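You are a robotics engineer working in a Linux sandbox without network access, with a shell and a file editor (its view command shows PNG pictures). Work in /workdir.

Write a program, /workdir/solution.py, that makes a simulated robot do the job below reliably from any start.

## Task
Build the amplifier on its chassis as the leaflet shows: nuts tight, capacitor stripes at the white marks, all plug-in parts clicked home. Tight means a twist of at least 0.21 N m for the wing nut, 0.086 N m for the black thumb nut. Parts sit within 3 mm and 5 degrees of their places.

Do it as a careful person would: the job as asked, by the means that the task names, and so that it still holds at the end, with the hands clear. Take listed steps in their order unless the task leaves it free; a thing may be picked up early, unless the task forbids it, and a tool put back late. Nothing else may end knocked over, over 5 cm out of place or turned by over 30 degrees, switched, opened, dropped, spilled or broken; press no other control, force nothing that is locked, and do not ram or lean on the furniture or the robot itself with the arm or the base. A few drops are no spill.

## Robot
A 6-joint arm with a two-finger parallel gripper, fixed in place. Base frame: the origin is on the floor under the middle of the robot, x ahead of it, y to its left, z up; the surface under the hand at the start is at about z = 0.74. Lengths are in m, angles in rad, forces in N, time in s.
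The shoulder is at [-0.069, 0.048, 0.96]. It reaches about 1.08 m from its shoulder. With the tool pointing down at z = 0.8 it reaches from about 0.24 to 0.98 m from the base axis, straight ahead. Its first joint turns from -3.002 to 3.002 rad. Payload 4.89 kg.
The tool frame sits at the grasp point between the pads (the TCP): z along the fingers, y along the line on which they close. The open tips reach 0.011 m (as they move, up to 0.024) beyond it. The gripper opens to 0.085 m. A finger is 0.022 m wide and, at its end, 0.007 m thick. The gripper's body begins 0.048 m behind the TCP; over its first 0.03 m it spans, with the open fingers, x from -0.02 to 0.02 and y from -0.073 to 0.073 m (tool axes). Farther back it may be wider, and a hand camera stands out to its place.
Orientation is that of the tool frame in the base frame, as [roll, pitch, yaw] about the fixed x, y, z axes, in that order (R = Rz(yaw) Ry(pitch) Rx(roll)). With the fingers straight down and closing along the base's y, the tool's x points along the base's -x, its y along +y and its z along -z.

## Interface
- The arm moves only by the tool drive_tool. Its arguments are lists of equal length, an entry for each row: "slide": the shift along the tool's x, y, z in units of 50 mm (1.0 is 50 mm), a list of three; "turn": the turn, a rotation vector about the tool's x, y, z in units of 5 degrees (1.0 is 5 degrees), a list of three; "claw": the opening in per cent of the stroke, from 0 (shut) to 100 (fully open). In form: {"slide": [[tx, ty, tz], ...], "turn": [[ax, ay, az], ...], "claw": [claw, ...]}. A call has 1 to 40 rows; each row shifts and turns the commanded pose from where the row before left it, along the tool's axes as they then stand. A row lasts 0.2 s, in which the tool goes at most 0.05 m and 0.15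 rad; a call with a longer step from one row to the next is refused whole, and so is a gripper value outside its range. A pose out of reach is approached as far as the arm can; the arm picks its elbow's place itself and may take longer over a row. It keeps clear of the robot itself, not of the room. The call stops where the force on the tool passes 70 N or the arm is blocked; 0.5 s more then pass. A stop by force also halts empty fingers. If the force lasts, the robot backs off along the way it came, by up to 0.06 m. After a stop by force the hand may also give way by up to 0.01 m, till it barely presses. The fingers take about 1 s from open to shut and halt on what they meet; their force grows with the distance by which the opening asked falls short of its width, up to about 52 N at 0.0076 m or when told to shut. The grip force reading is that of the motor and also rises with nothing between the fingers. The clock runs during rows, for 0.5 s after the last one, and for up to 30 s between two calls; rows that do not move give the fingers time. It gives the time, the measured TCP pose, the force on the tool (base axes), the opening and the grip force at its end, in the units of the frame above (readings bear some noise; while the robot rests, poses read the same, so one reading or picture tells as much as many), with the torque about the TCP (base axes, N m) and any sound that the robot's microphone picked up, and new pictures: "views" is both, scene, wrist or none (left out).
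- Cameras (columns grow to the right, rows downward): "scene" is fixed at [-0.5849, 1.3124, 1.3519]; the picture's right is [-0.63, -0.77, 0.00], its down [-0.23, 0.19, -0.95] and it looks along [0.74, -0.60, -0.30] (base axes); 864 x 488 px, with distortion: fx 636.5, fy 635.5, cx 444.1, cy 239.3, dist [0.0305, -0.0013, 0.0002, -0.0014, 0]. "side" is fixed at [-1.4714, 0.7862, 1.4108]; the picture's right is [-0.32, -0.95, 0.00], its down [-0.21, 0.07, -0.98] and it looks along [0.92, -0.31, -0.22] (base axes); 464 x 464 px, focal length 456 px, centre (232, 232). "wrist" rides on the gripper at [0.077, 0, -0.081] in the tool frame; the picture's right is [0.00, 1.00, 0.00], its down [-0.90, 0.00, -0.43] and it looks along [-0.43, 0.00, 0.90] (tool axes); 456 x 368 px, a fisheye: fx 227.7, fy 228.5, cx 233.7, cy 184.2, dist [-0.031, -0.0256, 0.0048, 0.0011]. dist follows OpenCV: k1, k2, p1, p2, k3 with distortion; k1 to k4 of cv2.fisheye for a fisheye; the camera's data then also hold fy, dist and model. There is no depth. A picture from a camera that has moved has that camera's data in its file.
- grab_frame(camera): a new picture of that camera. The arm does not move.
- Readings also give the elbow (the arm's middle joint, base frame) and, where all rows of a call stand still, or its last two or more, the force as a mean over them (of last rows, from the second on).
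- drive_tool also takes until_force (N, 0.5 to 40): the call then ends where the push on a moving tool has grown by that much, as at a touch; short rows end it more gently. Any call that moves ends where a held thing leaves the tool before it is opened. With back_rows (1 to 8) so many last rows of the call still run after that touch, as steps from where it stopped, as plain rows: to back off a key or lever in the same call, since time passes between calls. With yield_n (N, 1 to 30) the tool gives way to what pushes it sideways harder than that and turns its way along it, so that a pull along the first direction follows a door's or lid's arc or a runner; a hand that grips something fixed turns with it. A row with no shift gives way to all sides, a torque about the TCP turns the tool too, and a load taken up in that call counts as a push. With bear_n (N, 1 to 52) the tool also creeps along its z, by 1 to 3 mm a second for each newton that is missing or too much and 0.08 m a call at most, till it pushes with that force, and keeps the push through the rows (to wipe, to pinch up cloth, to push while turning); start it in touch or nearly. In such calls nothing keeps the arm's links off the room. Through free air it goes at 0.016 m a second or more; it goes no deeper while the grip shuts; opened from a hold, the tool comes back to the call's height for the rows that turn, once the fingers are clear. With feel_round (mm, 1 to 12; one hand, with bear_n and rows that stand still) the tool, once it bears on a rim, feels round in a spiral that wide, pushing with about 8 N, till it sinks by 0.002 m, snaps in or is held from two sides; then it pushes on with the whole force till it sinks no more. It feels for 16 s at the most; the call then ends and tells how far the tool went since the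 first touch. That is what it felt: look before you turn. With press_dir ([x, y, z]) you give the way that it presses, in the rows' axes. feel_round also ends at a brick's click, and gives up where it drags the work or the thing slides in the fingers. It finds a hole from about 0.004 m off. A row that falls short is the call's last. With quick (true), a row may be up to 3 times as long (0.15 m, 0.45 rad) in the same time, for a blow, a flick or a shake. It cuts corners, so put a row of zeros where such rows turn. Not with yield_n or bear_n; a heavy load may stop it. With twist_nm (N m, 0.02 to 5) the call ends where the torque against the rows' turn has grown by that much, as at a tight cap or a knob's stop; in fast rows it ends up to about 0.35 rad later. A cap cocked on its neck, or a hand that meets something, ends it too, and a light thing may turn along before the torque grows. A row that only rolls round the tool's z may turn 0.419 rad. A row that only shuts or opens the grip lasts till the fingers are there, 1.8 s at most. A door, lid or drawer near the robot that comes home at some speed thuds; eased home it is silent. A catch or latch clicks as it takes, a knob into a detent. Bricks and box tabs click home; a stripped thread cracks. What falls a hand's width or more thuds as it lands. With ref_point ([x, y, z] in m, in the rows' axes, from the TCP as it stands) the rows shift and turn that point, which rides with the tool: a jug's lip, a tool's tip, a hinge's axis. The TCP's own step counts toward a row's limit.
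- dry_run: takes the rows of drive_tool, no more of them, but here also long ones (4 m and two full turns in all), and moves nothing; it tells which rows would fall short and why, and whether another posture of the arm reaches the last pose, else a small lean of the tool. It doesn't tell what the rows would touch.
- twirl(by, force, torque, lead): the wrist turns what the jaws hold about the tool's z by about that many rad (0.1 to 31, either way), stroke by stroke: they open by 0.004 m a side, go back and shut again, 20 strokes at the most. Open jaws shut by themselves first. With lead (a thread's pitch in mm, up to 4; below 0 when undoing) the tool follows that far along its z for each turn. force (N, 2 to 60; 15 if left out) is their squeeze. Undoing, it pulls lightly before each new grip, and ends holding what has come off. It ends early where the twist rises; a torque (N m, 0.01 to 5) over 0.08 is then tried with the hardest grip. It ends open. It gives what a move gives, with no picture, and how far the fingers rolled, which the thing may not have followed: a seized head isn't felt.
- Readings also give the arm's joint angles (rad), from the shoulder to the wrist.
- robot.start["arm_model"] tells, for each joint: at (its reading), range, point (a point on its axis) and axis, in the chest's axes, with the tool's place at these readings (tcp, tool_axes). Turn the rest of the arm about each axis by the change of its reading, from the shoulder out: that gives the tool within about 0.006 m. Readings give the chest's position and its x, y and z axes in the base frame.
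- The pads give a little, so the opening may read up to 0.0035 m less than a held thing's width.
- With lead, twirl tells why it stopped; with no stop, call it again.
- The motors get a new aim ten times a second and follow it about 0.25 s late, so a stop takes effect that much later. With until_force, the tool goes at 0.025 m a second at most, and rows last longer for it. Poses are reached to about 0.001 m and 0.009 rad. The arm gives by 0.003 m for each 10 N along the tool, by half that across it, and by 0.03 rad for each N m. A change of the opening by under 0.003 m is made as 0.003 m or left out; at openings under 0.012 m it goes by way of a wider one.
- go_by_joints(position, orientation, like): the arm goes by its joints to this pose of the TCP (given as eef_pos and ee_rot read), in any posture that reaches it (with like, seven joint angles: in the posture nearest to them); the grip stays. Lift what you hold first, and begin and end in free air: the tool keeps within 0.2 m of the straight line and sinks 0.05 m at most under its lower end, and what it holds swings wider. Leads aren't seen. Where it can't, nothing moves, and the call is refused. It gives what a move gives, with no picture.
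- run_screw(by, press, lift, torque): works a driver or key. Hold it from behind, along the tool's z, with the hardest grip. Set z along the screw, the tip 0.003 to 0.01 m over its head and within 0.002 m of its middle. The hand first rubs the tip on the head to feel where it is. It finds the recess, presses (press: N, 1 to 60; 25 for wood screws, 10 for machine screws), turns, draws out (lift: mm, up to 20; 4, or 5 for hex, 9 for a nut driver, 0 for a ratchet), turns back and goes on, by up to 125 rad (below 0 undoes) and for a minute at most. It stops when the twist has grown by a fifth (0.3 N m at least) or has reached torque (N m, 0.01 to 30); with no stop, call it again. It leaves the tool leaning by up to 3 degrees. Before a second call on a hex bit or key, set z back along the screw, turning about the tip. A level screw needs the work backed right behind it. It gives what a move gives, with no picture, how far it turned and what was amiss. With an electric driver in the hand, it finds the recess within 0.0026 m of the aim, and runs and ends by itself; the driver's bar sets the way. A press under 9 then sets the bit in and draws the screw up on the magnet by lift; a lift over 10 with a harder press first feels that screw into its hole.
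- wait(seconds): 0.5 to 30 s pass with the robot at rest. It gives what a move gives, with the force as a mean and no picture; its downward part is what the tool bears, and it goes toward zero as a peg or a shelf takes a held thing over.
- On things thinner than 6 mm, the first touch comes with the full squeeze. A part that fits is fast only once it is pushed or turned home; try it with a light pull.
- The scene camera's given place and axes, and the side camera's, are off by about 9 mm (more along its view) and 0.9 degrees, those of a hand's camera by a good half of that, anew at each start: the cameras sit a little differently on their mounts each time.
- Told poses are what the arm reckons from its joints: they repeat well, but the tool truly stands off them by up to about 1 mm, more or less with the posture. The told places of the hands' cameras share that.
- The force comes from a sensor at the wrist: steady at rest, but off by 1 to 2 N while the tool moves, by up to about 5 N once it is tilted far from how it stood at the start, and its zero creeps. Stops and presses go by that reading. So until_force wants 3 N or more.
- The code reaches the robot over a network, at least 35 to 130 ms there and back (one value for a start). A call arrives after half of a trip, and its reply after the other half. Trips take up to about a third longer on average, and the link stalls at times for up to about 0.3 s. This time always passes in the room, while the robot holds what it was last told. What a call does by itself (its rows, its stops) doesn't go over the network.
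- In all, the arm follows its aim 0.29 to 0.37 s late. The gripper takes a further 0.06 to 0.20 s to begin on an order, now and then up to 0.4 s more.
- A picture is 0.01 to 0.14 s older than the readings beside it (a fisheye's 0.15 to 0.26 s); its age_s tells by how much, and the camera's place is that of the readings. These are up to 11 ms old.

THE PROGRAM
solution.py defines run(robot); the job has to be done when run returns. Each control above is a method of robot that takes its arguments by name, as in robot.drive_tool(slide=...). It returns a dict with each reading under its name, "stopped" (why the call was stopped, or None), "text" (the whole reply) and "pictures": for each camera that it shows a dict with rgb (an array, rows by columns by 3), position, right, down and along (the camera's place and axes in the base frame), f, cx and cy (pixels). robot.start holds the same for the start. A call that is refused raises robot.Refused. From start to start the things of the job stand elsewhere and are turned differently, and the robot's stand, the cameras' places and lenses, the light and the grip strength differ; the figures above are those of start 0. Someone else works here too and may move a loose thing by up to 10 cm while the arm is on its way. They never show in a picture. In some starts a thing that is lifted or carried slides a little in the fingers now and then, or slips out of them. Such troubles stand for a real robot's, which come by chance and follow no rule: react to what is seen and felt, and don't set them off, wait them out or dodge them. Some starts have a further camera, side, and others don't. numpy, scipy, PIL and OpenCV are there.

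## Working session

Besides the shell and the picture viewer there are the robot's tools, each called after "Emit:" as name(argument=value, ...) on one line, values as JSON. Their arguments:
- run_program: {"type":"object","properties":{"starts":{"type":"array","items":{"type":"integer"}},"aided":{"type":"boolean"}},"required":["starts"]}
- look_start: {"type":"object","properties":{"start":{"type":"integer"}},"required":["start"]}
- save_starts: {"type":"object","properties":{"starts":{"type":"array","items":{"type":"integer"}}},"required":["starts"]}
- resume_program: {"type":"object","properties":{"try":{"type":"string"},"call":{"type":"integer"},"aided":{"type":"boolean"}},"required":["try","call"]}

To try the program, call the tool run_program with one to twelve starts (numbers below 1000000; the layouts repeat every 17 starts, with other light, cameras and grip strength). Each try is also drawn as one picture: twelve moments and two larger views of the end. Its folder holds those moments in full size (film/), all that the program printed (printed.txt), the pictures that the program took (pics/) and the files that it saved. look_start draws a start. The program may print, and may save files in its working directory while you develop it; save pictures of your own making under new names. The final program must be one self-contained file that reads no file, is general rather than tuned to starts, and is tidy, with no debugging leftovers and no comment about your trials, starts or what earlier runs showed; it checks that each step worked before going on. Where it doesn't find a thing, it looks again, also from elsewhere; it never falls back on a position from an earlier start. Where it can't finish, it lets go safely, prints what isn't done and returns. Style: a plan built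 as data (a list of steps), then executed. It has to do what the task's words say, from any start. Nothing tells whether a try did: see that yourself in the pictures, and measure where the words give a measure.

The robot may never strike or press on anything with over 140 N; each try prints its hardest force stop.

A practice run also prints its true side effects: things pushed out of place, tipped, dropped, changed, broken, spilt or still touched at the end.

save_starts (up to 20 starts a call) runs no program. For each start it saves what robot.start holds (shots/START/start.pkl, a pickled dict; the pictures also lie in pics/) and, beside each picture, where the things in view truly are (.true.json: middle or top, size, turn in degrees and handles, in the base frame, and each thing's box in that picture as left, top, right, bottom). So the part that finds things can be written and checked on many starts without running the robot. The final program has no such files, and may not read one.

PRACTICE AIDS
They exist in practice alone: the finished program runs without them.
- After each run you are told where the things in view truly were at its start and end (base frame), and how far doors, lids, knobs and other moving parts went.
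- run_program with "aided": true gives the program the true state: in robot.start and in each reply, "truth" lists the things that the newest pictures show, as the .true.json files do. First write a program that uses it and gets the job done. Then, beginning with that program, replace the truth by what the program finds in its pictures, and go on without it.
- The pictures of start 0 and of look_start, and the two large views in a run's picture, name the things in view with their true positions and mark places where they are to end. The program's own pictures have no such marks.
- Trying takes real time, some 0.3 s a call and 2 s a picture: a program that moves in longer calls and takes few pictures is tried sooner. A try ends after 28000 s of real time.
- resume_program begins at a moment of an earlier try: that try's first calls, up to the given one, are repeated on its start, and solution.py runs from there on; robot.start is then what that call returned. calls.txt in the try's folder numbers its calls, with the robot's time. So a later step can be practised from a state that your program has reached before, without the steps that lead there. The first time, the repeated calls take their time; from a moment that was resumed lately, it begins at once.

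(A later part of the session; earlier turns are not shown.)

```bash
cd /workdir; cat src/p90*.py; cat dev/job.py
```

```text
# ---------------------------------------------------------------- fitting parts

PITCH = 0.8 * MM
PUSH_IN_GRIP, PUSH_WITH_TIPS = 31, 58


@dataclass
class Wrench:
    """How the fingers turn a nut: their gap on it, shut on it and clear of it, the height of their
    tips over its base, and the twist to reach (N m), which is well over what counts as tight."""
    width: float
    squeeze: float
    opening: float
    height: float
    twist: float


WRENCHES = {WING_NUT: Wrench(0.0035, 0.0, 0.039, 0.0105, 0.32),
            THUMB_NUT: Wrench(0.0156, 0.006, 0.0205, 0.013, 0.12)}


@dataclass
class Step:
    """A part goes to a seat in the frame of a base. Heights over the seat (mm): at entry, it would
    meet a rim if it were off; at rest, it comes to bear if it is not."""
    name: str
    method: str
    kind: Kind
    base: Kind
    seat: np.ndarray
    entry: float
    rest: float = 0.0
    lean: float = 0.02


class Builder:
    """Carries out steps. Each method ends with the part fitted, or raises a Setback."""

    def __init__(self, robot, plan):
        counts = {step.kind: sum(other.kind is step.kind for other in plan) for step in plan}
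        self.pilot = Pilot(robot)
        self.scout = Scout(self.pilot, counts)
        self.handler = Handler(self.pilot, self.scout)
        self.arm, self.world, self.planner = self.pilot.arm, self.pilot.world, self.pilot.planner

    def do(self, step):
        base = self.world.fitted(step.base)
        self.handler.fetch(step.kind, above(base.pose @ step.seat, step.rest * MM), (0, step.lean))
        part, seat = self.pilot.held, inverse(base.pose) @ above(self.handler.move.goal, -step.rest * MM)
        getattr(self, step.method)(step, base, seat)
        if step.kind is not WING_NUT:
            part.pose = base.pose @ seat
        part.fitted = True

    def line_up(self, step, base, seat):
        """Holds the part over its seat and measures both in one picture. Returns the seat's pose."""
        self.pilot.travel(above(base.pose @ seat @ self.pilot.hold, max(step.entry + 5, 20) * MM))
        self.arm.follow([], rest=1)
        view = self.arm.look()
        held = (step.kind.solids, self.handler.measure_hold(view))
        pose, fit = fit_pose([view], base.kind.solids, base.pose,
                             around=[held, *self.world.scene(base.middle, [base], 0.2)])
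        if fit < 0:
            raise Setback(f'the {base.kind.name} is not where it was')
        self.world.move_assembly(base, pose)
        self.arm.go_exactly(above(base.pose @ seat @ self.pilot.hold, (step.entry + 2) * MM))
        return base.pose @ seat

    def height_over(self, goal):
        """How high the held part is over its goal, in millimetres."""
        return (self.handler.held_pose[2, 3] - goal[2, 3]) / MM

    def bring_in(self, step, base, seat):
        """Lowers the held part over its bolt or pins, till it rests."""
        goal, highest = self.line_up(step, base, seat), step.rest + min(3.0, 0.55 * (step.entry - step.rest))
        self.handler.sink((step.entry - step.rest + 6) * MM, 4, 0.002)
        if highest < self.height_over(goal) < step.entry + 1.5:
            self.handler.feel_round(8)
        if not step.rest - 3 < self.height_over(goal) < highest:
            raise Setback(f'the {step.kind.name} stopped {self.height_over(goal):.1f} mm over its seat')
        return goal

    def lay(self, step, base, seat):
        self.bring_in(step, base, seat)
        self.handler.let_go()

    def plug(self, step, base, seat):
        goal = self.line_up(step, base, seat)
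        self.handler.sink((step.entry + 3) * MM, PUSH_IN_GRIP, 0.002)
        if not self.handler.snapped and self.height_over(goal) > step.entry - 1.5:
            self.handler.feel_round(PUSH_IN_GRIP)
        self.handler.ease()
        height = self.height_over(goal)
        if not self.handler.snapped and not 0.5 < height < step.entry + 0.5:
            raise Setback(f'the {step.kind.name} stopped {height:.1f} mm over its seat, without a click')
        part, top = self.handler.let_go(), np.r_[goal[:2, 3], step.kind.highest(goal)]
        if not self.handler.snapped and not self.handler.press(part, top, PUSH_WITH_TIPS, 0.002):
            raise Setback(f'the {step.kind.name} does not click home')

    def clip_in(self, step, base, seat):
        """Lays a fuse on its clips and presses it in. If it lies too far along, it is laid anew."""
        for _ in range(4):
            goal = self.line_up(step, base, seat)
            self.handler.sink((step.entry + 2 - step.rest) * MM, 1.5, 0.001)
            fuse = self.handler.let_go()
            top = np.r_[FUSE.middle_at(goal)[:2], FUSE.highest(goal)]
            if self.handler.press(fuse, top, 28, 0.001):
                return
            self.handler.take(fuse, replace(self.handler.move, source=above(goal, 2.2 * MM)), [])
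        raise Setback('the fuse does not click home')

    def screw_on(self, step, base, seat):
        goal = self.bring_in(step, base, seat)
        nut = self.handler.let_go()
        nut.pose[2, 3] = goal[2, 3]
        wrench, thread = WRENCHES[nut.kind], step.rest * MM / PITCH * math.tau
        turned, tight = self.tighten(nut, wrench, thread)
        self.arm.grip(wrench.opening)
        self.handler.withdraw()
        if not tight or turned < 0.7 * thread:
            trouble = Setback if turned < 1 else Impasse
            raise trouble(f'the {nut.kind.name} is not home and tight after {turned / math.tau:.1f} turns')

    def stroke(self, nut, wrench):
        """The tool's pose on the seated nut, and the widest span of rolls, half a turn at most."""
        tips = place_of(nut.pose) + (wrench.height + tip_depth(wrench.width) - tip_depth(wrench.opening)) * Z
        tool, rolls, room = self.planner.rolls_over(tips, wrench.opening, nut)
        spans = [(rolls[first], rolls[last]) for first, last in itertools.combinations(range(len(rolls)), 2)
                 if rolls[last] - rolls[first] < math.pi + 0.01 and room[first:last + 1].min() > 0]
        if not spans:
            raise Setback(f'there is no room to turn the {nut.kind.name}')
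        return tool, *max(spans, key=lambda span: span[1] - span[0] - 0.01 * abs(span[0] + span[1]))

    def tighten(self, nut, wrench, thread):
        """Turns a nut down a thread (rad) by strokes. Returns how far it went and whether it is tight.

        A quick stroke ends where the twist rises. That takes the load off, so the twist is then
        built up again in small steps, till it lasts, or has often peaked far over its mark.
        """
        arm, (tool, first, last) = self.arm, self.stroke(nut, wrench)

        def roll_of(pose):
            return heading((inverse(tool) @ pose)[:3, 0])

        def on_nut():
            return above(tool, max(0, thread - turned) * PITCH / math.tau) @ turn(roll * Z)

        def rolled(angle):
            return [arm.aim @ turn(angle * part * Z) for part in (0.5, 1)]

        roll = first + (roll_of(nut.pose) - first) % math.pi * (nut.kind is WING_NUT)
        turned, wary, peaks = 0.0, 0, 0
        self.pilot.travel(above(on_nut(), 0.03), wrench.opening)
        if not self.pilot.go_warily(on_nut()):
            return turned, False
        slack = arm.steady_twist()
        arm.grip(wrench.squeeze)
        for _ in range(250):
            if abs(arm.gap - wrench.width) > 0.003 or turned > 1.6 * thread:
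                break
            if wary:
                arm.follow(rolled(min(last - roll, 0.08))[1:], rest=1, loaded=True)
            else:
                arm.follow(rolled(last - roll), pace=0.12, rest=1, loaded=True, twist_nm=wrench.twist)
            turned, roll = turned + roll_of(arm.pose) - roll, roll_of(arm.pose)
            nut.pose = nut.pose @ turn((roll_of(nut.pose) - roll) * Z)
            snug = 'torque' in (arm.stopped or '') or arm.twist - slack > 0.55 * wrench.twist
            if wary and arm.twist - slack > 1.5 * wrench.twist:
                peaks += 1
                if peaks > 5 or arm.steady_twist() - slack > wrench.twist:
                    return turned, True
            wary = 4 if snug else max(0, wary - 1)
            if roll > last - 0.03:
                arm.grip(wrench.opening)
                back, roll = first - roll, first
                if not arm.follow([*rolled(back), on_nut()], pace=0.12):
                    break
                arm.grip(wrench.squeeze)
        return turned, False

    def attempt(self, action, *arguments, times=6):
        """Repeats an action that meets with setbacks, and returns whether it came off."""
        for _ in range(times):
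            try:
                action(*arguments)
                return True
            except Setback as setback:
                print(f'Setback: {setback}.')
            except Impasse as impasse:
                print(f'Giving up: {impasse}.')
                return False
            for _ in range(3):
                try:
                    self.handler.recover()
                    break
                except Setback as setback:
                    print(f'Setback while clearing up: {setback}.')
            else:
                return False
        return False

    def leave(self):
        """Lets go of what may still be held, as low as can be, and takes the hand clear."""
        if self.pilot.held:
            self.pilot.go_warily(above(self.arm.aim, self.world.level - self.arm.aim[2, 3]))
            self.arm.grip(self.handler.move.opening)
        self.arm.follow([above(self.arm.aim, max(0, HIGH - 0.06 - self.arm.aim[2, 3]))], pace=0.02, rest=2)


# ---------------------------------------------------------------- the job, as the leaflet shows it

def at(x, y, z, stance=UPRIGHT):
    return shift(x * MM, y * MM, z * MM) @ stance


PLAN = [
    Step('rubber pad on the bolt', 'lay', PAD, CHASSIS, at(BOLT_X, 0, 8), entry=45, rest=2),
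    Step('ring transformer on the pad', 'lay', RING, CHASSIS, at(BOLT_X, 0, 12), entry=41),
    Step('clamp disc on the transformer', 'lay', DISC, CHASSIS, at(BOLT_X, 0, 42), entry=11),
    Step('wing nut', 'screw_on', WING_NUT, CHASSIS, at(BOLT_X, 0, 46), entry=7.3, rest=5),
    Step('main board on the studs', 'lay', BOARD, CHASSIS, at(BOARD_X, 0, 20), entry=9, lean=LEAN_LIMIT),
    Step('back thumb nut', 'screw_on', THUMB_NUT, CHASSIS, at(BOARD_X - 96, 61, 22), entry=7.3, rest=5),
    Step('front thumb nut', 'screw_on', THUMB_NUT, CHASSIS, at(BOARD_X + 96, -61, 22), entry=7.3, rest=5),
    Step('back fuse', 'clip_in', FUSE, BOARD, at(-50, -19, 12.2, X_UP), entry=4.5, rest=2.6),
    Step('front fuse', 'clip_in', FUSE, BOARD, at(-50, -41, 12.2, X_UP), entry=4.5, rest=2.6),
    Step('relay', 'plug', RELAY, BOARD, at(-66, 28, 2), entry=6),
    Step('fuse cover', 'plug', COVER, BOARD, at(-66, -30, 2.5), entry=10),
    Step('back capacitor', 'plug', CAPACITOR, BOARD, at(-15, 40, 2.5), entry=8.5),
    Step('front capacitor', 'plug', CAPACITOR, BOARD, at(-15, -40, 2.5), entry=8.5),
    Step('left amplifier card', 'plug', CARD, BOARD, at(30, 30, 2.5), entry=8.5, lean=LEAN_LIMIT),
    Step('right amplifier card', 'plug', CARD, BOARD, at(68, 30, 2.5), entry=8.5, lean=LEAN_LIMIT),
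    Step('control board', 'plug', CONTROL, BOARD, at(48, -34, 2.5), entry=5),
    Step('left grey knob', 'plug', GREY_KNOB, CONTROL, at(POTS[0], 0, 21.3), entry=10),
    Step('middle grey knob', 'plug', GREY_KNOB, CONTROL, at(POTS[1], 0, 21.3), entry=10),
    Step('orange knob', 'plug', ORANGE_KNOB, CONTROL, at(POTS[2], 0, 21.3), entry=10),
]


def run(robot):
    builder, left = Builder(robot, PLAN), list(PLAN)
    if builder.attempt(builder.scout.take_stock, times=2):
        while left and builder.attempt(builder.do, left[0]):
            print(f'Done: {left.pop(0).name}.')
    builder.leave()
    print('Not done: ' + ', '.join(step.name for step in left) + '.' if left else 'The amplifier is built.')
"""dev wrapper: logs, overlays, states for resuming"""
import lib, io, traceback, builtins
from lib import *
S=G(dict(n=0,clock=0,truth=[],fits=[],b=None,k=0,t0=time.time(),hook=None,drop=False,pdrop=0,drops={},rng=np.random.default_rng()))
def log(*a): open('log.txt','a').write(f'{S.n} '+' '.join(str(x) for x in a)+'\n')
def r1(x,k=1): return np.round(np.array(x,float)*k,1).tolist()
class Proxy:
    def __init__(s,r): s.r=r; s.start=r.start; s.Refused=r.Refused
    def __getattr__(s,name):
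        def call(**k):
            drop=name=='drive_tool' and S.drop and len(k['claw'])>=7
            if drop:
                n=len(k['claw']); i=int(S.rng.integers(n//3,n-2)); S.drop=False; k['claw']=(k['claw'][:i]+[min(100,S.b.handler.move.opening/STROKE*100+30)]*40)[:min(n,i+7)]
                for a in ('slide','turn'): k[a]=k[a][:len(k['claw'])]
            S.n+=1; o=getattr(s.r,name)(**k)
            if drop: o['stopped']='TEST DROP: the held thing left the tool'
            S.clock=o.get('clock',S.clock)
            if name=='grab_frame': S.truth=o.get('truth',[]); S.pic=S.n
            if o.get('stopped') and 'twist_nm' not in k: log('  stop:',o['stopped'][:60],r1(o['ft_force']),o['finger_gap'])
            if o.get('heard'): log('  heard:',o['heard'])
            return o
        return call
_fit=lib.fit_pose
def fit_pose_(views,solids,pose,leeway=ON_LEVEL,around=(),*a,**k):
    P,f=_fit(views,solids,pose,leeway,around,*a,**k); S.fits.append((views,solids,pose,P,f,around)); del S.fits[:-5]; return P,f
lib.fit_pose=fit_pose_
def draw(name,views,solids,P,around):
    try: cv2.imwrite(f'o{S.n:04d}_{name.replace(" ","")}.jpg',np.hstack([overlay(v,solids,P,around,size=300,label=f'{S.n} {name}') for v in views]))
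    except Exception as e: log('draw',e)
def vs_truth(t):
    c=[u for u in S.truth if length(np.array(u['centre'])-t.middle)<.025]
    if not c: return ''
    u=min(c,key=lambda u:length(np.array(u['centre'])-t.middle)); return f"| true {u['name'][-9:]} d{r1(t.middle-u['centre'],1e3)} tilt {u['tilt']}"
def wrap(cls,name):
    def deco(f):
        old=getattr(cls,name); setattr(cls,name,lambda s,*a,**k:f(old,s,*a,**k))
    return deco
def inch(s,p): return r1(carry(inverse(S.b.scout.chassis.pose),p),1e3)
@wrap(Pilot,'travel')
def _(old,s,*a,**k):
    if s.held and S.pdrop and not S.drops.get(S.left) and S.rng.random()<S.pdrop: S.drop=True
    armed=S.drop
    try: return old(s,*a,**k)
    finally:
        if armed and not S.drop: S.drops[S.left]=1
        S.drop=False
@wrap(Arm,'look')
def _(old,s):
    v=old(s); v.name=str(S.n); open('views.txt','a').write(f'{S.n} {v.gap}\n'); return v
@wrap(Scout,'take_stock')
def _(old,s):
    old(s); pickle.dump(s.arm.lens,open('lens.pkl','wb')); log('stock',round(time.time()-S.t0),'s level',r1(s.world.level-.74,1e3),'mount',r1(as_six(s.arm.lens.error),1e3),[(t.kind.name[:7],round(float(t.likeness),2)) for t in s.world.things])
@wrap(Scout,'examine')
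def _(old,s,t):
    k,m=t.kind,t.middle; V=old(s,t); log(f' examine {k.name}->{t.kind.name} merit {t.merit:.2f} at',inch(s,t.middle),'moved',r1(t.middle-m,1e3),'z',r1(t.pose[2,:3]),'DOUBT'*bool(t.doubted),vs_truth(t))
    draw('ex '+t.kind.name,V,t.kind.solids,t.pose,s.world.scene(t.middle,[t])); return V
@wrap(Scout,'enter')
def _(old,s,views,kinds):
    before=list(s.world.things); t0=time.time(); old(s,views,kinds)
    if S.k: log(' enter',len(views),'views',kinds[0].name,[(round(float(t.likeness),2),inch(s,t.middle)) for t in s.world.things if t not in before],f'{time.time()-t0:.0f}s')
@wrap(Handler,'take')
def _(old,s,t,m,views):
    log(f' take cost {m.cost:.2f} lean {lean_of(m.source@m.hold)/DEG:.0f}/{lean_of(m.goal@m.hold)/DEG:.0f} w{m.width*1e3:.0f} tip',r1(carry(m.hold,[0,0,tip_depth(m.width)]),1e3)); old(s,t,m,views)
    V,so,P0,P,f,ar=S.fits[-1]; log('   hover',r1(t.kind.middle_at(P)-t.kind.middle_at(P0),1e3),f'{f:.2f} gap',s.arm.gap,'F',r1(s.arm.force))
@wrap(Handler,'measure_hold')
def _(old,s,v):
    S.fits.clear()
    try: return old(s,v)
    finally:
        k=s.pilot.held.kind; txt=[]
        for V,so,P0,P,f,ar in S.fits:
            R=v.tool[:3,:3].T; txt+=[r1(R@(k.middle_at(P)-k.middle_at(P0)),1e3),r1(R@as_six(P@inverse(P0))[3:],1/DEG),f'{f:.2f}']
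        if S.fits: draw('hold '+k.name,V,so,S.fits[0][3],ar); log('  hold',*txt,vs_truth(Thing(k,S.fits[0][3])))
@wrap(Builder,'line_up')
def _(old,s,step,base,seat):
    try:
        S.goal=g=old(s,step,base,seat); e=inverse(g)@s.handler.held_pose; log('  lined up: off',r1((step.kind.middle_at(s.handler.held_pose)-step.kind.middle_at(g))@base.pose[:3,:3],1e3)[:2],r1(as_six(e)[3:],1e3)); return g
    finally:
        V,so,P0,P,f,ar=S.fits[-1] if S.fits else [None]*6
        if so is base.kind.solids: log('  base',r1((place_of(P@seat)-place_of(P0@seat))@P[:3,:3],1e3),f'{f:.2f}'); draw('base',V,so,P,ar)
@wrap(Handler,'sink')
def _(old,s,depth,limit,step):
    L=[]; go=s.pilot.go; z0=s.arm.pose[2,3]
    def go_(*a,**k):
        go(*a,**k); h=(s.held_pose[2,3]-S.goal[2,3]) if s.pilot.held and limit!=2 else s.arm.pose[2,3]-z0
        L.append(f'{h*1e3:.1f}:{s.push:.0f}'+('*' if s.snapped else ''))
    s.pilot.go=go_
    try: old(s,depth,limit,step)
    finally: del s.pilot.go; log('  sink',' '.join(L[-14:]),'F',r1(s.arm.force))
@wrap(Handler,'feel_round')
def _(old,s,f):
    p=s.held_pose; old(s,f); log('  FEEL',r1((place_of(s.held_pose)-place_of(p))@S.b.scout.chassis.pose[:3,:3],1e3),f'h {(s.held_pose[2,3]-S.goal[2,3])*1e3:.1f} push {s.push:.0f}','snap'*s.snapped)
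@wrap(Handler,'press')
def _(old,s,*a):
    log('  PRESS'); return old(s,*a)
@wrap(Builder,'stroke')
def _(old,s,*a):
    r=old(s,*a); log('  span',r1(r[1:],1/DEG)); return r
@wrap(Builder,'tighten')
def _(old,s,*a):
    T=[]; st=s.arm.steady_twist; s.arm.steady_twist=lambda:(T.append(st()),T[-1])[1]; r=None
    L=[]; fo=s.arm.follow
    def fo_(p,**k):
        ok=fo(p,**k)
        if p and k.get('loaded'): L.append(f"{'Q' if 'twist_nm' in k else ''}{s.arm.twist:.2f}{'' if ok else '!' if 'torque' in s.arm.stopped else '?'}")
        return ok
    s.arm.follow=fo_
    try: r=old(s,*a); return r
    finally: del s.arm.steady_twist,s.arm.follow; log('  strokes',len(L),' '.join(L[-24:]),'F',r1(s.arm.force)); log('  turned',r and (round(r[0],1),r[1]),'twists',np.round(T,2).tolist()[-16:],len(T),'gap',s.arm.gap)
class P_(pickle.Pickler):
    def persistent_id(s,o):
        if isinstance(o,Kind): return o.name
        if isinstance(o,Proxy): return 'robot'
def dump(b):
    P_(open(f'st{S.n:04d}.pkl','wb')).dump((b,S.n,S.k,S.left))
@wrap(Builder,'do')
def _(old,s,step):
    S.k+=1; S.left=PLAN.index(step); dump(s); log(f'== {step.name} clock {S.clock:.0f} real {time.time()-S.t0:.0f}'); return old(s,step)
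def print_(*a):
    t=' '.join(map(str,a))
    if not t.startswith('Done'): log('!!',t); builtins.print(S.n,t.replace('Setback: ','')[:80])
lib.print=print_
def run(robot,state=None,upto=None):
    proxy=Proxy(robot); left=list(PLAN)
    try:
        if state:
            class U(pickle.Unpickler):
                def persistent_load(s,i): return proxy if i=='robot' else KINDS[i]
            b,S.n,S.k,first=U(open(state,'rb')).load(); S.b=b; left=left[first:upto]; ok=True
        else: S.b=b=Builder(proxy,PLAN); ok=b.attempt(b.scout.take_stock,times=2); left=left[:upto]
        if S.hook: S.hook(b)
        while ok and left and b.attempt(b.do,left[0]): left.pop(0)
        if not left and upto: S.left=upto; dump(b); return
        b.leave(); print_('left:',len(left),left[0].name if left else '','real',round(time.time()-S.t0))
        if not left:
            v=b.pilot.look_from(b.scout.within_reach(camera_at(carry(b.scout.chassis.pose,(0,-.07,.25)),heading(b.scout.chassis.pose[:3,1])))); cv2.imwrite('final.png',v.raw[...,::-1])
    except Exception: print_('CRASH'); builtins.print(traceback.format_exc()[-700:]); log(traceback.format_exc())
```

```bash
cd /workdir; ls runs/042_start52 | head -20; grep -n "" runs/042_start52/log.txt | sed -n '/back fuse/,$p' | head -90 | cut -c1-260
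```

```text
calls.txt
film
film.png
lens.pkl
log.txt
o0039_exrubberpad.jpg
o0058_exrubberpad.jpg
o0083_exrubberpad.jpg
o0096_holdrubberpad.jpg
o0097_base.jpg
o0132_exringtransformer.jpg
o0145_holdringtransformer.jpg
o0146_base.jpg
o0178_exclampdisc.jpg
o0192_exclampdisc.jpg
o0206_holdclampdisc.jpg
o0207_base.jpg
o0225_exwingnut.jpg
o0250_exwingnut.jpg
o0262_holdwingnut.jpg
100:819 == back fuse clock 1498 real 2056
101:823  examine fuse->fuse merit 1.00 at [366.6, -129.0, 13.1] moved [0.6, 0.2, -0.0] z [1.0, -0.0, 0.0]  | true amic fuse d[0.1, 0.2, -0.2] tilt 14
102:823  take cost -0.43 lean 0/0 w32 tip [-1.0, 0.0, 16.0]
103:832    hover [-0.1, 0.0, -0.0] 0.39 gap 0.0319 F [-0.7, 0.7, -0.5]
104:836   hold [0.4, -0.1, -0.1] [-0.0, 0.0, 0.0] 0.16 [1.2, -0.0, -1.3] [-0.0, 0.0, 0.0] 0.18 | true amic fuse d[0.2, -0.0, -0.0] tilt 14
105:837   lined up: off [0.5, -0.0] [3.9, 0.4, -1.0]
106:837   base [0.3, -0.3, 0.0] 0.63
107:840   sink 5.7:0 5.0:2 F [-2.3, -2.2, 1.1]
108:843   PRESS
109:868   sink -5.7:4 -6.1:7 -6.4:9 -7.4:10 -7.4:11 -7.5:14 -7.5:16 -7.6:18 -7.6:20 -7.6:23 -7.7:25 -7.7:27 -7.7:28 -7.7:30 F [-7.6, -3.9, 30.0]
110:873  take cost -0.43 lean 0/0 w32 tip [-1.0, 0.0, 16.0]
111:881    hover [-0.1, -0.5, 0.0] 0.63 gap 0.0317 F [0.6, 0.7, -0.2]
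112:885   hold [0.8, 0.2, 0.1] [0.0, -0.0, -0.1] -0.03 [0.9, 0.2, 0.0] [0.3, -0.0, -0.4] -0.00 | true amic fuse d[-0.9, 0.2, -0.0] tilt 20
113:886   lined up: off [-0.4, -0.7] [1.1, 0.3, 2.0]
114:886   base [0.1, -0.1, 0.0] 0.62
115:889   sink 5.9:1 5.2:2 F [-2.5, -2.7, 2.1]
116:892   PRESS
117:917   sink -6.0:4 -6.3:6 -6.6:8 -6.7:9 -7.5:10 -7.5:11 -7.6:14 -7.6:16 -7.7:18 -7.7:20 -7.7:23 -7.8:24 -7.8:27 -7.8:29 F [-5.8, -1.7, 29.3]
118:922  take cost -0.43 lean 0/0 w32 tip [-1.0, 0.0, 16.0]
119:927   stop: stopped in row 1: the force on the tool passed its limit at  [0.1, -2.4, 3.8] 0.0125
120:927   heard: snap
121:929 !! Setback: the fingers did not close on the fuse.
122:930 == back fuse clock 1679 real 2331
123:934  examine fuse->thumb nut merit 1.39 at [-23.6, -31.6, 18.2] moved [-12.2, -5.6, -16.2] z [0.0, 0.0, -1.0]  | true amic fuse d[-6.9, -8.8, -14.1] tilt 19
124:938  examine fuse->fuse merit 0.99 at [368.5, -95.8, 13.1] moved [0.1, -0.3, -0.0] z [1.0, -0.0, 0.0]  | true amic fuse d[0.1, 0.2, -0.2] tilt 15
125:938  take cost -0.43 lean 0/0 w32 tip [-1.0, 0.0, 16.0]
126:947    hover [0.1, -0.0, -0.0] 0.37 gap 0.0319 F [0.0, -0.7, -0.7]
127:951   hold [0.4, -0.2, -0.1] [0.0, -0.0, -0.1] 0.18 [1.9, -0.0, -2.4] [0.3, 0.0, -0.4] 0.24 | true amic fuse d[-0.4, -0.1, -0.1] tilt 15
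128:952   lined up: off [0.1, 0.2] [3.8, -0.7, 3.0]
129:952   base [-5.5, -0.6, 0.0] 0.52
130:954   sink 6.9:2 F [-0.4, -0.1, 2.8]
131:957   PRESS
132:985   sink -10.1:1 -10.2:4 -10.2:5 -10.3:7 -10.3:9 -10.3:12 -10.4:14 -10.4:16 -10.4:19 -10.5:21 -10.5:23 -10.5:26 -10.5:28 -10.6:30 F [-6.5, -4.2, 30.6]
133:990  take cost -0.43 lean 0/0 w32 tip [-1.0, 0.0, 16.0]
134:997   heard: pop
135:998    hover [-4.4, 3.3, 0.0] 0.52 gap 0.0319 F [0.2, 0.2, -0.4]
136:1002   hold [1.8, -0.2, 0.1] [-0.0, 0.0, 0.0] 0.01 [2.8, -0.1, -1.4] [-0.0, -0.0, 0.1] 0.02 | true amic fuse d[-0.6, -0.4, 1.7] tilt 18
137:1003   lined up: off [0.3, -1.0] [-1.1, -0.4, 3.0]
138:1003   base [0.1, -0.1, 0.0] 0.59
139:1006   sink 6.2:1 5.5:2 F [-2.4, -3.2, 3.2]
140:1009   PRESS
141:1025   heard: snap
142:1025   sink -0.7:0 -1.8:-0 -2.8:-0 -3.8:-0 -4.8:0 -5.4:0 -5.5:2 -5.8:4 -6.6:6 -6.9:7 -7.4:8 -9.3:8* F [-1.4, -0.9, 8.0]
143:1028 == front fuse clock 1845 real 2574
144:1046  enter 9 views fuse [(0.36, [637.8, -163.7, 13.1])] 2s
145:1050  enter 2 views fuse [] 0s
146:1050  examine fuse->fuse merit -0.60 at [637.8, -163.7, 13.1] moved [0.0, 0.0, 0.0] z [1.0, 0.0, 0.0] DOUBT 
147:1050  enter 9 views fuse [(0.36, [642.0, -184.1, 3.1])] 0s
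148:1054  enter 2 views fuse [] 0s
149:1054  examine fuse->fuse merit -0.61 at [642.0, -184.1, 3.1] moved [0.0, 0.0, 0.0] z [1.0, 0.0, 0.0] DOUBT 
150:1058  examine orange knob->orange knob merit 1.37 at [414.5, -42.0, 7.4] moved [0.3, -0.4, 0.0] z [0.0, -0.0, 1.0]  
151:1062  examine grey knob->grey knob merit 0.97 at [454.7, 32.3, 7.4] moved [-0.6, 0.4, -0.0] z [0.0, -0.0, 1.0]  | true bbed knob d[-0.0, 0.4, -0.9] tilt 0
152:1066  examine grey knob->grey knob merit 1.20 at [457.0, -7.9, 7.4] moved [0.4, -0.1, 0.0] z [0.0, -0.0, 1.0]  
153:1070  examine relay->relay merit 1.23 at [-213.2, -47.7, 6.4] moved [0.4, 0.2, -0.0] z [0.0, 1.0, 0.0]  | true lue relay d[0.8, -0.1, 0.1] tilt 90
154:1118  enter 24 views fuse [(0.3, [-686.6, -88.7, 3.1])] 5s
155:1123  enter 2 views fuse [] 0s
156:1123  examine fuse->fuse merit 0.02 at [-686.6, -88.7, 3.1] moved [0.0, 0.0, 0.0] z [1.0, 0.0, 0.0] DOUBT 
157:1123  enter 24 views fuse [(0.29, [-709.1, -48.6, 13.1])] 1s
158:1127  enter 2 views fuse [(0.26, [-650.4, -91.4, 13.1])] 1s
159:1127  examine fuse->fuse merit -0.25 at [-709.1, -48.6, 13.1] moved [0.0, 0.0, 0.0] z [1.0, 0.0, 0.0] DOUBT 
160:1131  enter 2 views fuse [(0.31, [-704.8, -21.4, 3.1])] 1s
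161:1131  examine fuse->fuse merit -0.06 at [-650.4, -91.4, 13.1] moved [0.0, 0.0, 0.0] z [1.0, 0.0, 0.0] DOUBT 
162:1135  enter 2 views fuse [(0.28, [-634.0, -45.4, 13.1])] 0s
163:1135  examine fuse->fuse merit 0.33 at [-704.8, -21.4, 3.1] moved [0.0, 0.0, 0.0] z [1.0, 0.0, 0.0] DOUBT 
164:1139  enter 2 views fuse [(0.25, [-663.9, -78.4, 13.1])] 0s
165:1139  examine fuse->fuse merit -0.19 at [-634.0, -45.4, 13.1] moved [0.0, 0.0, 0.0] z [1.0, 0.0, 0.0] DOUBT 
166:1143  enter 2 views fuse [(0.28, [-518.0, -98.6, 13.1])] 0s
167:1143  examine fuse->fuse merit -0.03 at [-663.9, -78.4, 13.1] moved [0.0, 0.0, 0.0] z [1.0, 0.0, 0.0] DOUBT 
168:1147  enter 2 views fuse [(0.31, [-713.3, -75.7, 3.1])] 0s
169:1147  examine fuse->fuse merit -0.20 at [-518.0, -98.6, 13.1] moved [0.0, 0.0, 0.0] z [1.0, 0.0, 0.0] DOUBT 
170:1151  enter 2 views fuse [(0.49, [-499.4, -88.6, 3.1])] 0s
171:1151  examine fuse->fuse merit 0.01 at [-713.3, -75.7, 3.1] moved [0.0, 0.0, 0.0] z [1.0, 0.0, 0.0] DOUBT 
172:1155  enter 2 views fuse [(0.31, [-520.5, -98.1, 13.1])] 0s
173:1155  examine fuse->fuse merit -0.25 at [-499.4, -88.6, 3.1] moved [0.0, 0.0, 0.0] z [1.0, 0.0, 0.0] DOUBT 
174:1159  enter 2 views fuse [(0.28, [-713.5, -20.7, 3.1])] 0s
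175:1159  examine fuse->fuse merit -0.19 at [-520.5, -98.1, 13.1] moved [0.0, 0.0, 0.0] z [1.0, 0.0, 0.0] DOUBT 
176:1163  enter 2 views fuse [(0.34, [-638.7, -87.3, 3.1])] 0s
177:1163  examine fuse->fuse merit 0.31 at [-713.5, -20.7, 3.1] moved [0.0, 0.0, 0.0] z [1.0, 0.0, 0.0] DOUBT 
178:1167  enter 2 views fuse [(0.39, [-689.6, -88.9, 3.1])] 1s
179:1167  examine fuse->fuse merit 0.12 at [-638.7, -87.3, 3.1] moved [0.0, 0.0, 0.0] z [1.0, 0.0, 0.0] DOUBT 
180:1171  enter 2 views fuse [(0.42, [-514.2, -89.6, 3.1])] 0s
181:1171  examine fuse->fuse merit -0.17 at [-689.6, -88.9, 3.1] moved [0.0, 0.0, 0.0] z [1.0, 0.0, 0.0] DOUBT 
182:1175  enter 2 views fuse [(0.32, [-519.9, -98.5, 13.1])] 0s
183:1175  examine fuse->fuse merit -0.25 at [-514.2, -89.6, 3.1] moved [0.0, 0.0, 0.0] z [1.0, 0.0, 0.0] DOUBT 
184:1179  enter 2 views fuse [(0.34, [-659.7, -94.1, 13.1])] 1s
185:1179  examine fuse->fuse merit -0.21 at [-519.9, -98.5, 13.1] moved [0.0, 0.0, 0.0] z [1.0, 0.0, 0.0] DOUBT 
186:1183  enter 2 views fuse [(0.31, [-703.2, -22.4, 3.1])] 0s
187:1183  examine fuse->fuse merit -0.11 at [-659.7, -94.1, 13.1] moved [0.0, 0.0, 0.0] z [1.0, 0.0, 0.0] DOUBT 
188:1187  enter 2 views fuse [(0.29, [-626.8, -58.1, 13.1])] 0s
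189:1187  examine fuse->fuse merit 0.18 at [-703.2, -22.4, 3.1] moved [0.0, 0.0, 0.0] z [1.0, 0.0, 0.0] DOUBT 
```

```bash
cd /workdir; for s in 46 47 48 51 53 54 56 57; do echo "--- $s"; sed -n '/== back fuse/,/== relay/p' runs/042_start$s/log.txt | grep -E "hold|lined|sink|PRESS|take|!!" | cut -c1-220; done | head -130
```

```text
--- 46
796  take cost -0.43 lean 0/0 w32 tip [-1.0, 0.0, 16.0]
809   hold [0.6, -0.2, 0.0] [-0.0, -0.0, 0.1] 0.07 [1.4, -0.2, -1.0] [-0.3, 0.0, 0.4] 0.10 | true amic fuse d[-0.5, -0.2, 0.6] tilt 14
810   lined up: off [-0.0, -0.1] [0.5, 1.9, -1.0]
814   sink 5.5:0 5.1:1 5.1:3 F [-1.8, -2.6, 3.7]
817   PRESS
833   sink -1.2:0 -2.1:-0 -3.2:-0 -4.2:-0 -4.9:2 -5.6:4 -5.8:5 -6.3:6 -6.5:7 -7.0:9 -7.3:10 -8.9:8* F [-0.7, 0.3, 8.9]
841  take cost -0.43 lean 0/0 w32 tip [-1.0, -0.0, 16.0]
854   hold [1.1, -0.4, 0.1] [-0.0, 0.0, 0.0] 0.29 [1.4, -0.4, -0.3] [-0.2, 0.0, 0.1] 0.31 | true amic fuse d[0.1, -1.0, -0.2] tilt 15
855   lined up: off [-0.2, -0.2] [-2.4, 0.7, -1.0]
859   sink 5.5:-0 4.9:1 4.2:2 F [-3.4, -1.6, 2.8]
862   PRESS
876   sink -1.0:0 -2.0:0 -3.2:0 -3.8:1 -3.9:3 -4.5:4 -4.8:5 -5.5:7 -5.8:8 -7.7:6* F [-0.8, 0.6, 6.9]
--- 47
727  take cost -0.43 lean 0/0 w32 tip [-1.0, 0.0, 16.0]
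740   hold [0.4, 0.4, -0.1] [0.0, -0.0, -0.1] 0.28 [2.8, 0.1, -3.1] [0.0, -0.0, -0.0] 0.36 | true amic fuse d[-0.6, -0.6, 0.3] tilt 14
741   lined up: off [-0.1, -0.3] [3.3, -0.9, 0.0]
745   sink 5.5:-1 5.0:1 4.8:2 F [-2.3, -2.7, 1.5]
748   PRESS
764   sink -0.8:0 -2.2:0 -3.0:-0 -3.9:-0 -4.0:2 -4.4:4 -4.4:4 -4.8:6 -5.4:8 -5.5:8 -6.5:10 -7.8:10* F [0.9, -1.0, 9.3]
771  take cost -0.43 lean 0/0 w32 tip [-1.0, -0.0, 16.0]
784   hold [0.3, 0.2, -0.1] [-0.0, -0.0, 0.1] 0.21 [1.3, 0.2, -1.3] [-0.2, 0.0, 0.4] 0.25 | true amic fuse d[-0.7, -0.3, 0.3] tilt 15
785   lined up: off [-0.1, -0.3] [3.6, 1.8, 3.0]
789   sink 5.4:0 4.5:1 4.1:2 F [1.0, -0.4, 0.7]
792   PRESS
805   sink -0.7:0 -1.7:0 -2.8:-0 -3.5:1 -3.6:2 -4.3:4 -5.1:6 -5.4:7 -7.2:6* F [0.0, -1.5, 5.3]
--- 48
730  take cost -0.42 lean 0/0 w32 tip [-1.0, -0.0, 16.0]
743   hold [0.5, 0.3, -0.0] [0.0, -0.0, -0.2] 0.12 [3.3, 0.1, -4.2] [-0.0, -0.0, 0.0] 0.22 | true amic fuse d[-1.1, -0.3, 1.1] tilt 14
744   lined up: off [-0.1, -0.1] [5.6, 3.2, -2.0]
748   sink 5.6:-0 5.0:1 4.8:2 F [0.3, 0.2, 1.8]
751   PRESS
766   sink -0.9:-0 -2.1:-1 -3.1:-0 -4.0:-1 -4.2:1 -4.8:4 -5.0:5 -5.7:6 -5.8:7 -6.2:9 -8.3:8* F [-0.5, -1.0, 8.1]
773  take cost -0.42 lean 0/0 w32 tip [-1.0, 0.0, 16.0]
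786   hold [1.3, 0.7, 0.0] [0.0, 0.0, 0.0] 0.41 [3.0, 0.6, -2.3] [-0.0, -0.0, 0.2] 0.40 | true amic fuse d[-1.2, -0.2, 1.0] tilt 16
787   lined up: off [-0.7, -0.2] [-4.2, 1.6, 6.0]
790   sink 5.5:1 4.9:2 F [-2.4, 0.1, 1.3]
793   PRESS
808   sink -0.6:0 -1.8:-0 -2.8:-1 -3.7:-0 -4.0:2 -4.5:4 -4.6:5 -5.1:8 -5.7:9 -5.9:10 -8.1:8* F [-1.1, -0.0, 7.9]
--- 51
751  take cost -0.43 lean 0/0 w32 tip [-1.0, -0.0, 16.0]
764   hold [0.6, 0.0, -0.1] [0.0, 0.0, -0.0] 0.09 [1.8, -0.0, -1.8] [0.0, -0.0, -0.0] 0.11 | true amic fuse d[-1.0, -1.2, -0.6] tilt 15
765   lined up: off [-0.0, -0.1] [0.2, -3.6, 0.0]
769   sink 5.7:-0 5.3:1 5.2:2 F [0.4, -0.9, 2.0]
772   PRESS
788   sink -0.9:0 -1.9:-0 -3.0:-0 -4.1:-0 -4.3:2 -4.5:4 -4.6:5 -5.0:7 -5.4:9 -6.5:10 -6.5:10 -8.6:11* F [-0.2, -0.0, 10.3]
795  take cost -0.43 lean 0/0 w32 tip [-1.0, -0.0, 16.0]
808   hold [0.7, -0.1, -0.0] [-0.0, -0.0, 0.1] 0.15 [1.4, -0.1, -1.0] [-0.2, -0.0, 0.2] 0.17 | true amic fuse d[-0.6, -0.8, 0.2] tilt 15
809   lined up: off [-0.4, 0.0] [2.2, -1.4, -0.0]
813   sink 5.9:-0 5.1:1 4.6:2 F [-2.5, -2.6, 1.9]
816   PRESS
830   sink -0.7:0 -1.8:0 -2.6:0 -3.7:1 -3.8:3 -4.2:4 -4.9:6 -5.1:7 -5.6:9 -7.0:7* F [-0.1, -1.0, 6.6]
--- 53
740  take cost -0.42 lean 0/0 w32 tip [-1.0, -0.0, 16.0]
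753   hold [0.8, 0.0, -0.0] [-0.0, -0.0, 0.1] 0.15 [2.1, 0.2, -2.0] [0.0, 0.0, -0.0] 0.17 | true amic fuse d[0.6, -0.2, 0.6] tilt 14
754   lined up: off [-0.2, -0.5] [2.7, -1.5, -1.0]
757   sink 5.3:0 4.8:2 F [-2.2, -2.3, 2.0]
760   PRESS
774   sink -0.9:-0 -2.0:-0 -3.2:0 -3.7:1 -4.0:2 -4.8:4 -5.1:5 -5.7:6 -6.0:7 -8.0:6* F [-0.2, 0.3, 6.5]
781  take cost -0.42 lean 0/0 w32 tip [-1.0, 0.0, 16.0]
794   hold [0.6, -0.0, -0.1] [0.0, 0.0, 0.0] 0.13 [2.8, 0.1, -3.4] [0.1, 0.0, -0.2] 0.17 | true amic fuse d[0.1, 0.3, 0.5] tilt 15
795   lined up: off [-0.3, 0.4] [0.3, -1.6, 4.0]
799   sink 5.8:-0 5.0:1 4.9:2 F [-0.6, -0.2, 2.1]
802   PRESS
818   sink -1.1:-0 -1.8:-0 -2.9:-0 -3.5:0 -3.6:2 -4.0:4 -4.5:6 -4.6:7 -5.0:8 -6.0:10 -6.1:11 -8.2:10* F [-0.8, 1.4, 10.7]
--- 54
748  take cost -0.42 lean 0/0 w32 tip [-1.0, 0.0, 16.0]
761   hold [1.4, -0.3, -0.0] [-0.0, -0.0, 0.0] -0.02 [2.4, -0.4, -1.3] [-0.2, 0.0, 0.3] 0.05 | true amic fuse d[-0.7, -0.4, -0.2] tilt 14
762   lined up: off [0.1, 0.0] [1.2, -0.5, -0.0]
766   sink 5.5:-0 4.8:1 4.5:2 F [-3.4, 0.2, 1.9]
769   PRESS
783   sink -1.3:0 -2.1:0 -3.0:-0 -3.5:1 -3.6:3 -4.1:5 -4.9:7 -5.0:8 -5.5:10 -7.7:8* F [-2.1, 0.2, 7.8]
790  take cost -0.42 lean 0/0 w32 tip [-1.0, -0.0, 16.0]
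803   hold [1.2, -0.2, -0.1] [0.0, 0.0, -0.0] 0.39 [2.5, -0.3, -1.9] [-0.1, -0.0, 0.0] 0.40 | true amic fuse d[-1.1, -0.3, -0.1] tilt 15
804   lined up: off [0.2, -0.2] [-1.5, -1.6, -2.0]
808   sink 5.5:-0 5.0:1 4.7:2 F [-0.8, -0.5, 1.3]
811   PRESS
833   sink -3.7:2 -4.5:3 -4.9:6 -5.0:8 -5.3:10 -6.3:11 -6.3:14 -6.4:16 -6.4:19 -6.5:22 -6.5:24 -6.5:25 -6.5:27 -6.6:30 F [-6.2, 3.1, 30.3]
837  take cost -0.42 lean 0/0 w32 tip [-1.0, -0.0, 16.0]
849   hold [0.9, -0.3, 0.1] [0.0, -0.0, -0.2] 0.27 [0.4, -0.3, 0.8] [0.3, -0.0, -0.6] 0.34 | true amic fuse d[-1.3, -0.4, 0.3] tilt 14
850   lined up: off [-0.5, 0.5] [4.0, -4.0, 1.0]
853   sink 6.1:1 5.0:3 F [-3.0, 0.2, 1.3]
856   PRESS
870   sink -0.9:-0 -2.2:-0 -2.9:-1 -4.0:0 -4.4:2 -4.8:5 -5.0:6 -5.8:7 -6.1:9 -7.8:7* F [-0.9, 0.3, 6.1]
--- 56
896  take cost -0.42 lean 0/0 w32 tip [-1.0, -0.0, 16.0]
909   hold [0.0, -0.0, -0.1] [-0.0, -0.0, 0.2] 0.17 [0.7, -0.0, -1.1] [-0.2, 0.0, 0.3] 0.20 | true amic fuse d[-0.2, -0.5, 0.0] tilt 14
910   lined up: off [0.1, -0.2] [-3.7, -1.3, -2.0]
914   sink 5.4:0 4.8:1 4.5:2 F [-0.8, -0.3, 1.1]
917   PRESS
932   sink -0.6:-0 -1.9:-0 -2.8:-0 -3.8:1 -3.8:3 -4.3:4 -4.2:5 -4.7:6 -5.5:9 -5.8:9 -7.7:8* F [-1.3, -0.4, 7.3]
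939  take cost -0.42 lean 0/0 w32 tip [-1.0, 0.0, 16.0]
952   hold [0.4, -0.0, -0.2] [-0.0, 0.0, 0.0] 0.35 [1.3, -0.0, -1.6] [0.1, -0.0, -0.1] 0.42 | true amic fuse d[0.1, -0.5, 0.2] tilt 15
953   lined up: off [-0.0, 0.1] [-4.3, 1.6, -0.0]
956   sink 5.6:-0 5.1:2 F [-2.2, -1.9, 0.4]
959   PRESS
975   sink -1.2:-0 -2.2:-0 -3.0:0 -3.9:0 -4.9:1 -5.1:2 -5.6:4 -5.8:5 -6.4:7 -7.0:9 -7.1:10 -9.3:8* F [-1.6, -0.6, 6.8]
--- 57
814  take cost -0.43 lean 0/0 w32 tip [-1.0, 0.0, 16.0]
827   hold [0.4, 0.0, -0.1] [0.0, 0.0, -0.0] 0.16 [1.2, -0.1, -1.2] [-0.0, -0.0, 0.0] 0.18 | true amic fuse d[-1.1, -0.9, 0.4] tilt 14
828   lined up: off [-0.4, -0.1] [-2.2, -5.6, 2.0]
831   sink 5.3:1 5.2:3 F [-0.2, -0.7, 3.1]
834   PRESS
849   sink -1.0:0 -2.0:0 -3.2:0 -3.9:0 -4.4:2 -4.5:3 -5.2:4 -5.8:6 -6.3:7 -6.3:8 -8.8:6* F [1.8, -1.4, 6.6]
856  take cost -0.43 lean 0/0 w32 tip [-1.0, 0.0, 16.0]
869   hold [0.2, -0.1, 0.0] [0.0, -0.0, -0.1] 0.29 [0.6, -0.1, -0.6] [0.2, 0.0, -0.2] 0.30 | true amic fuse d[-0.7, -0.8, -0.5] tilt 15
870   lined up: off [-0.5, 0.1] [5.6, -2.9, 2.0]
875   sink 5.7:-1 4.7:0 4.4:1 4.2:4 F [-2.0, -2.7, 5.2]
878   PRESS
893   sink -1.0:0 -1.9:-0 -3.0:-0 -3.8:1 -3.9:2 -3.9:5 -4.4:6 -4.9:9 -5.1:9 -5.6:11 -7.5:10* F [-1.5, -1.2, 10.7]
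```

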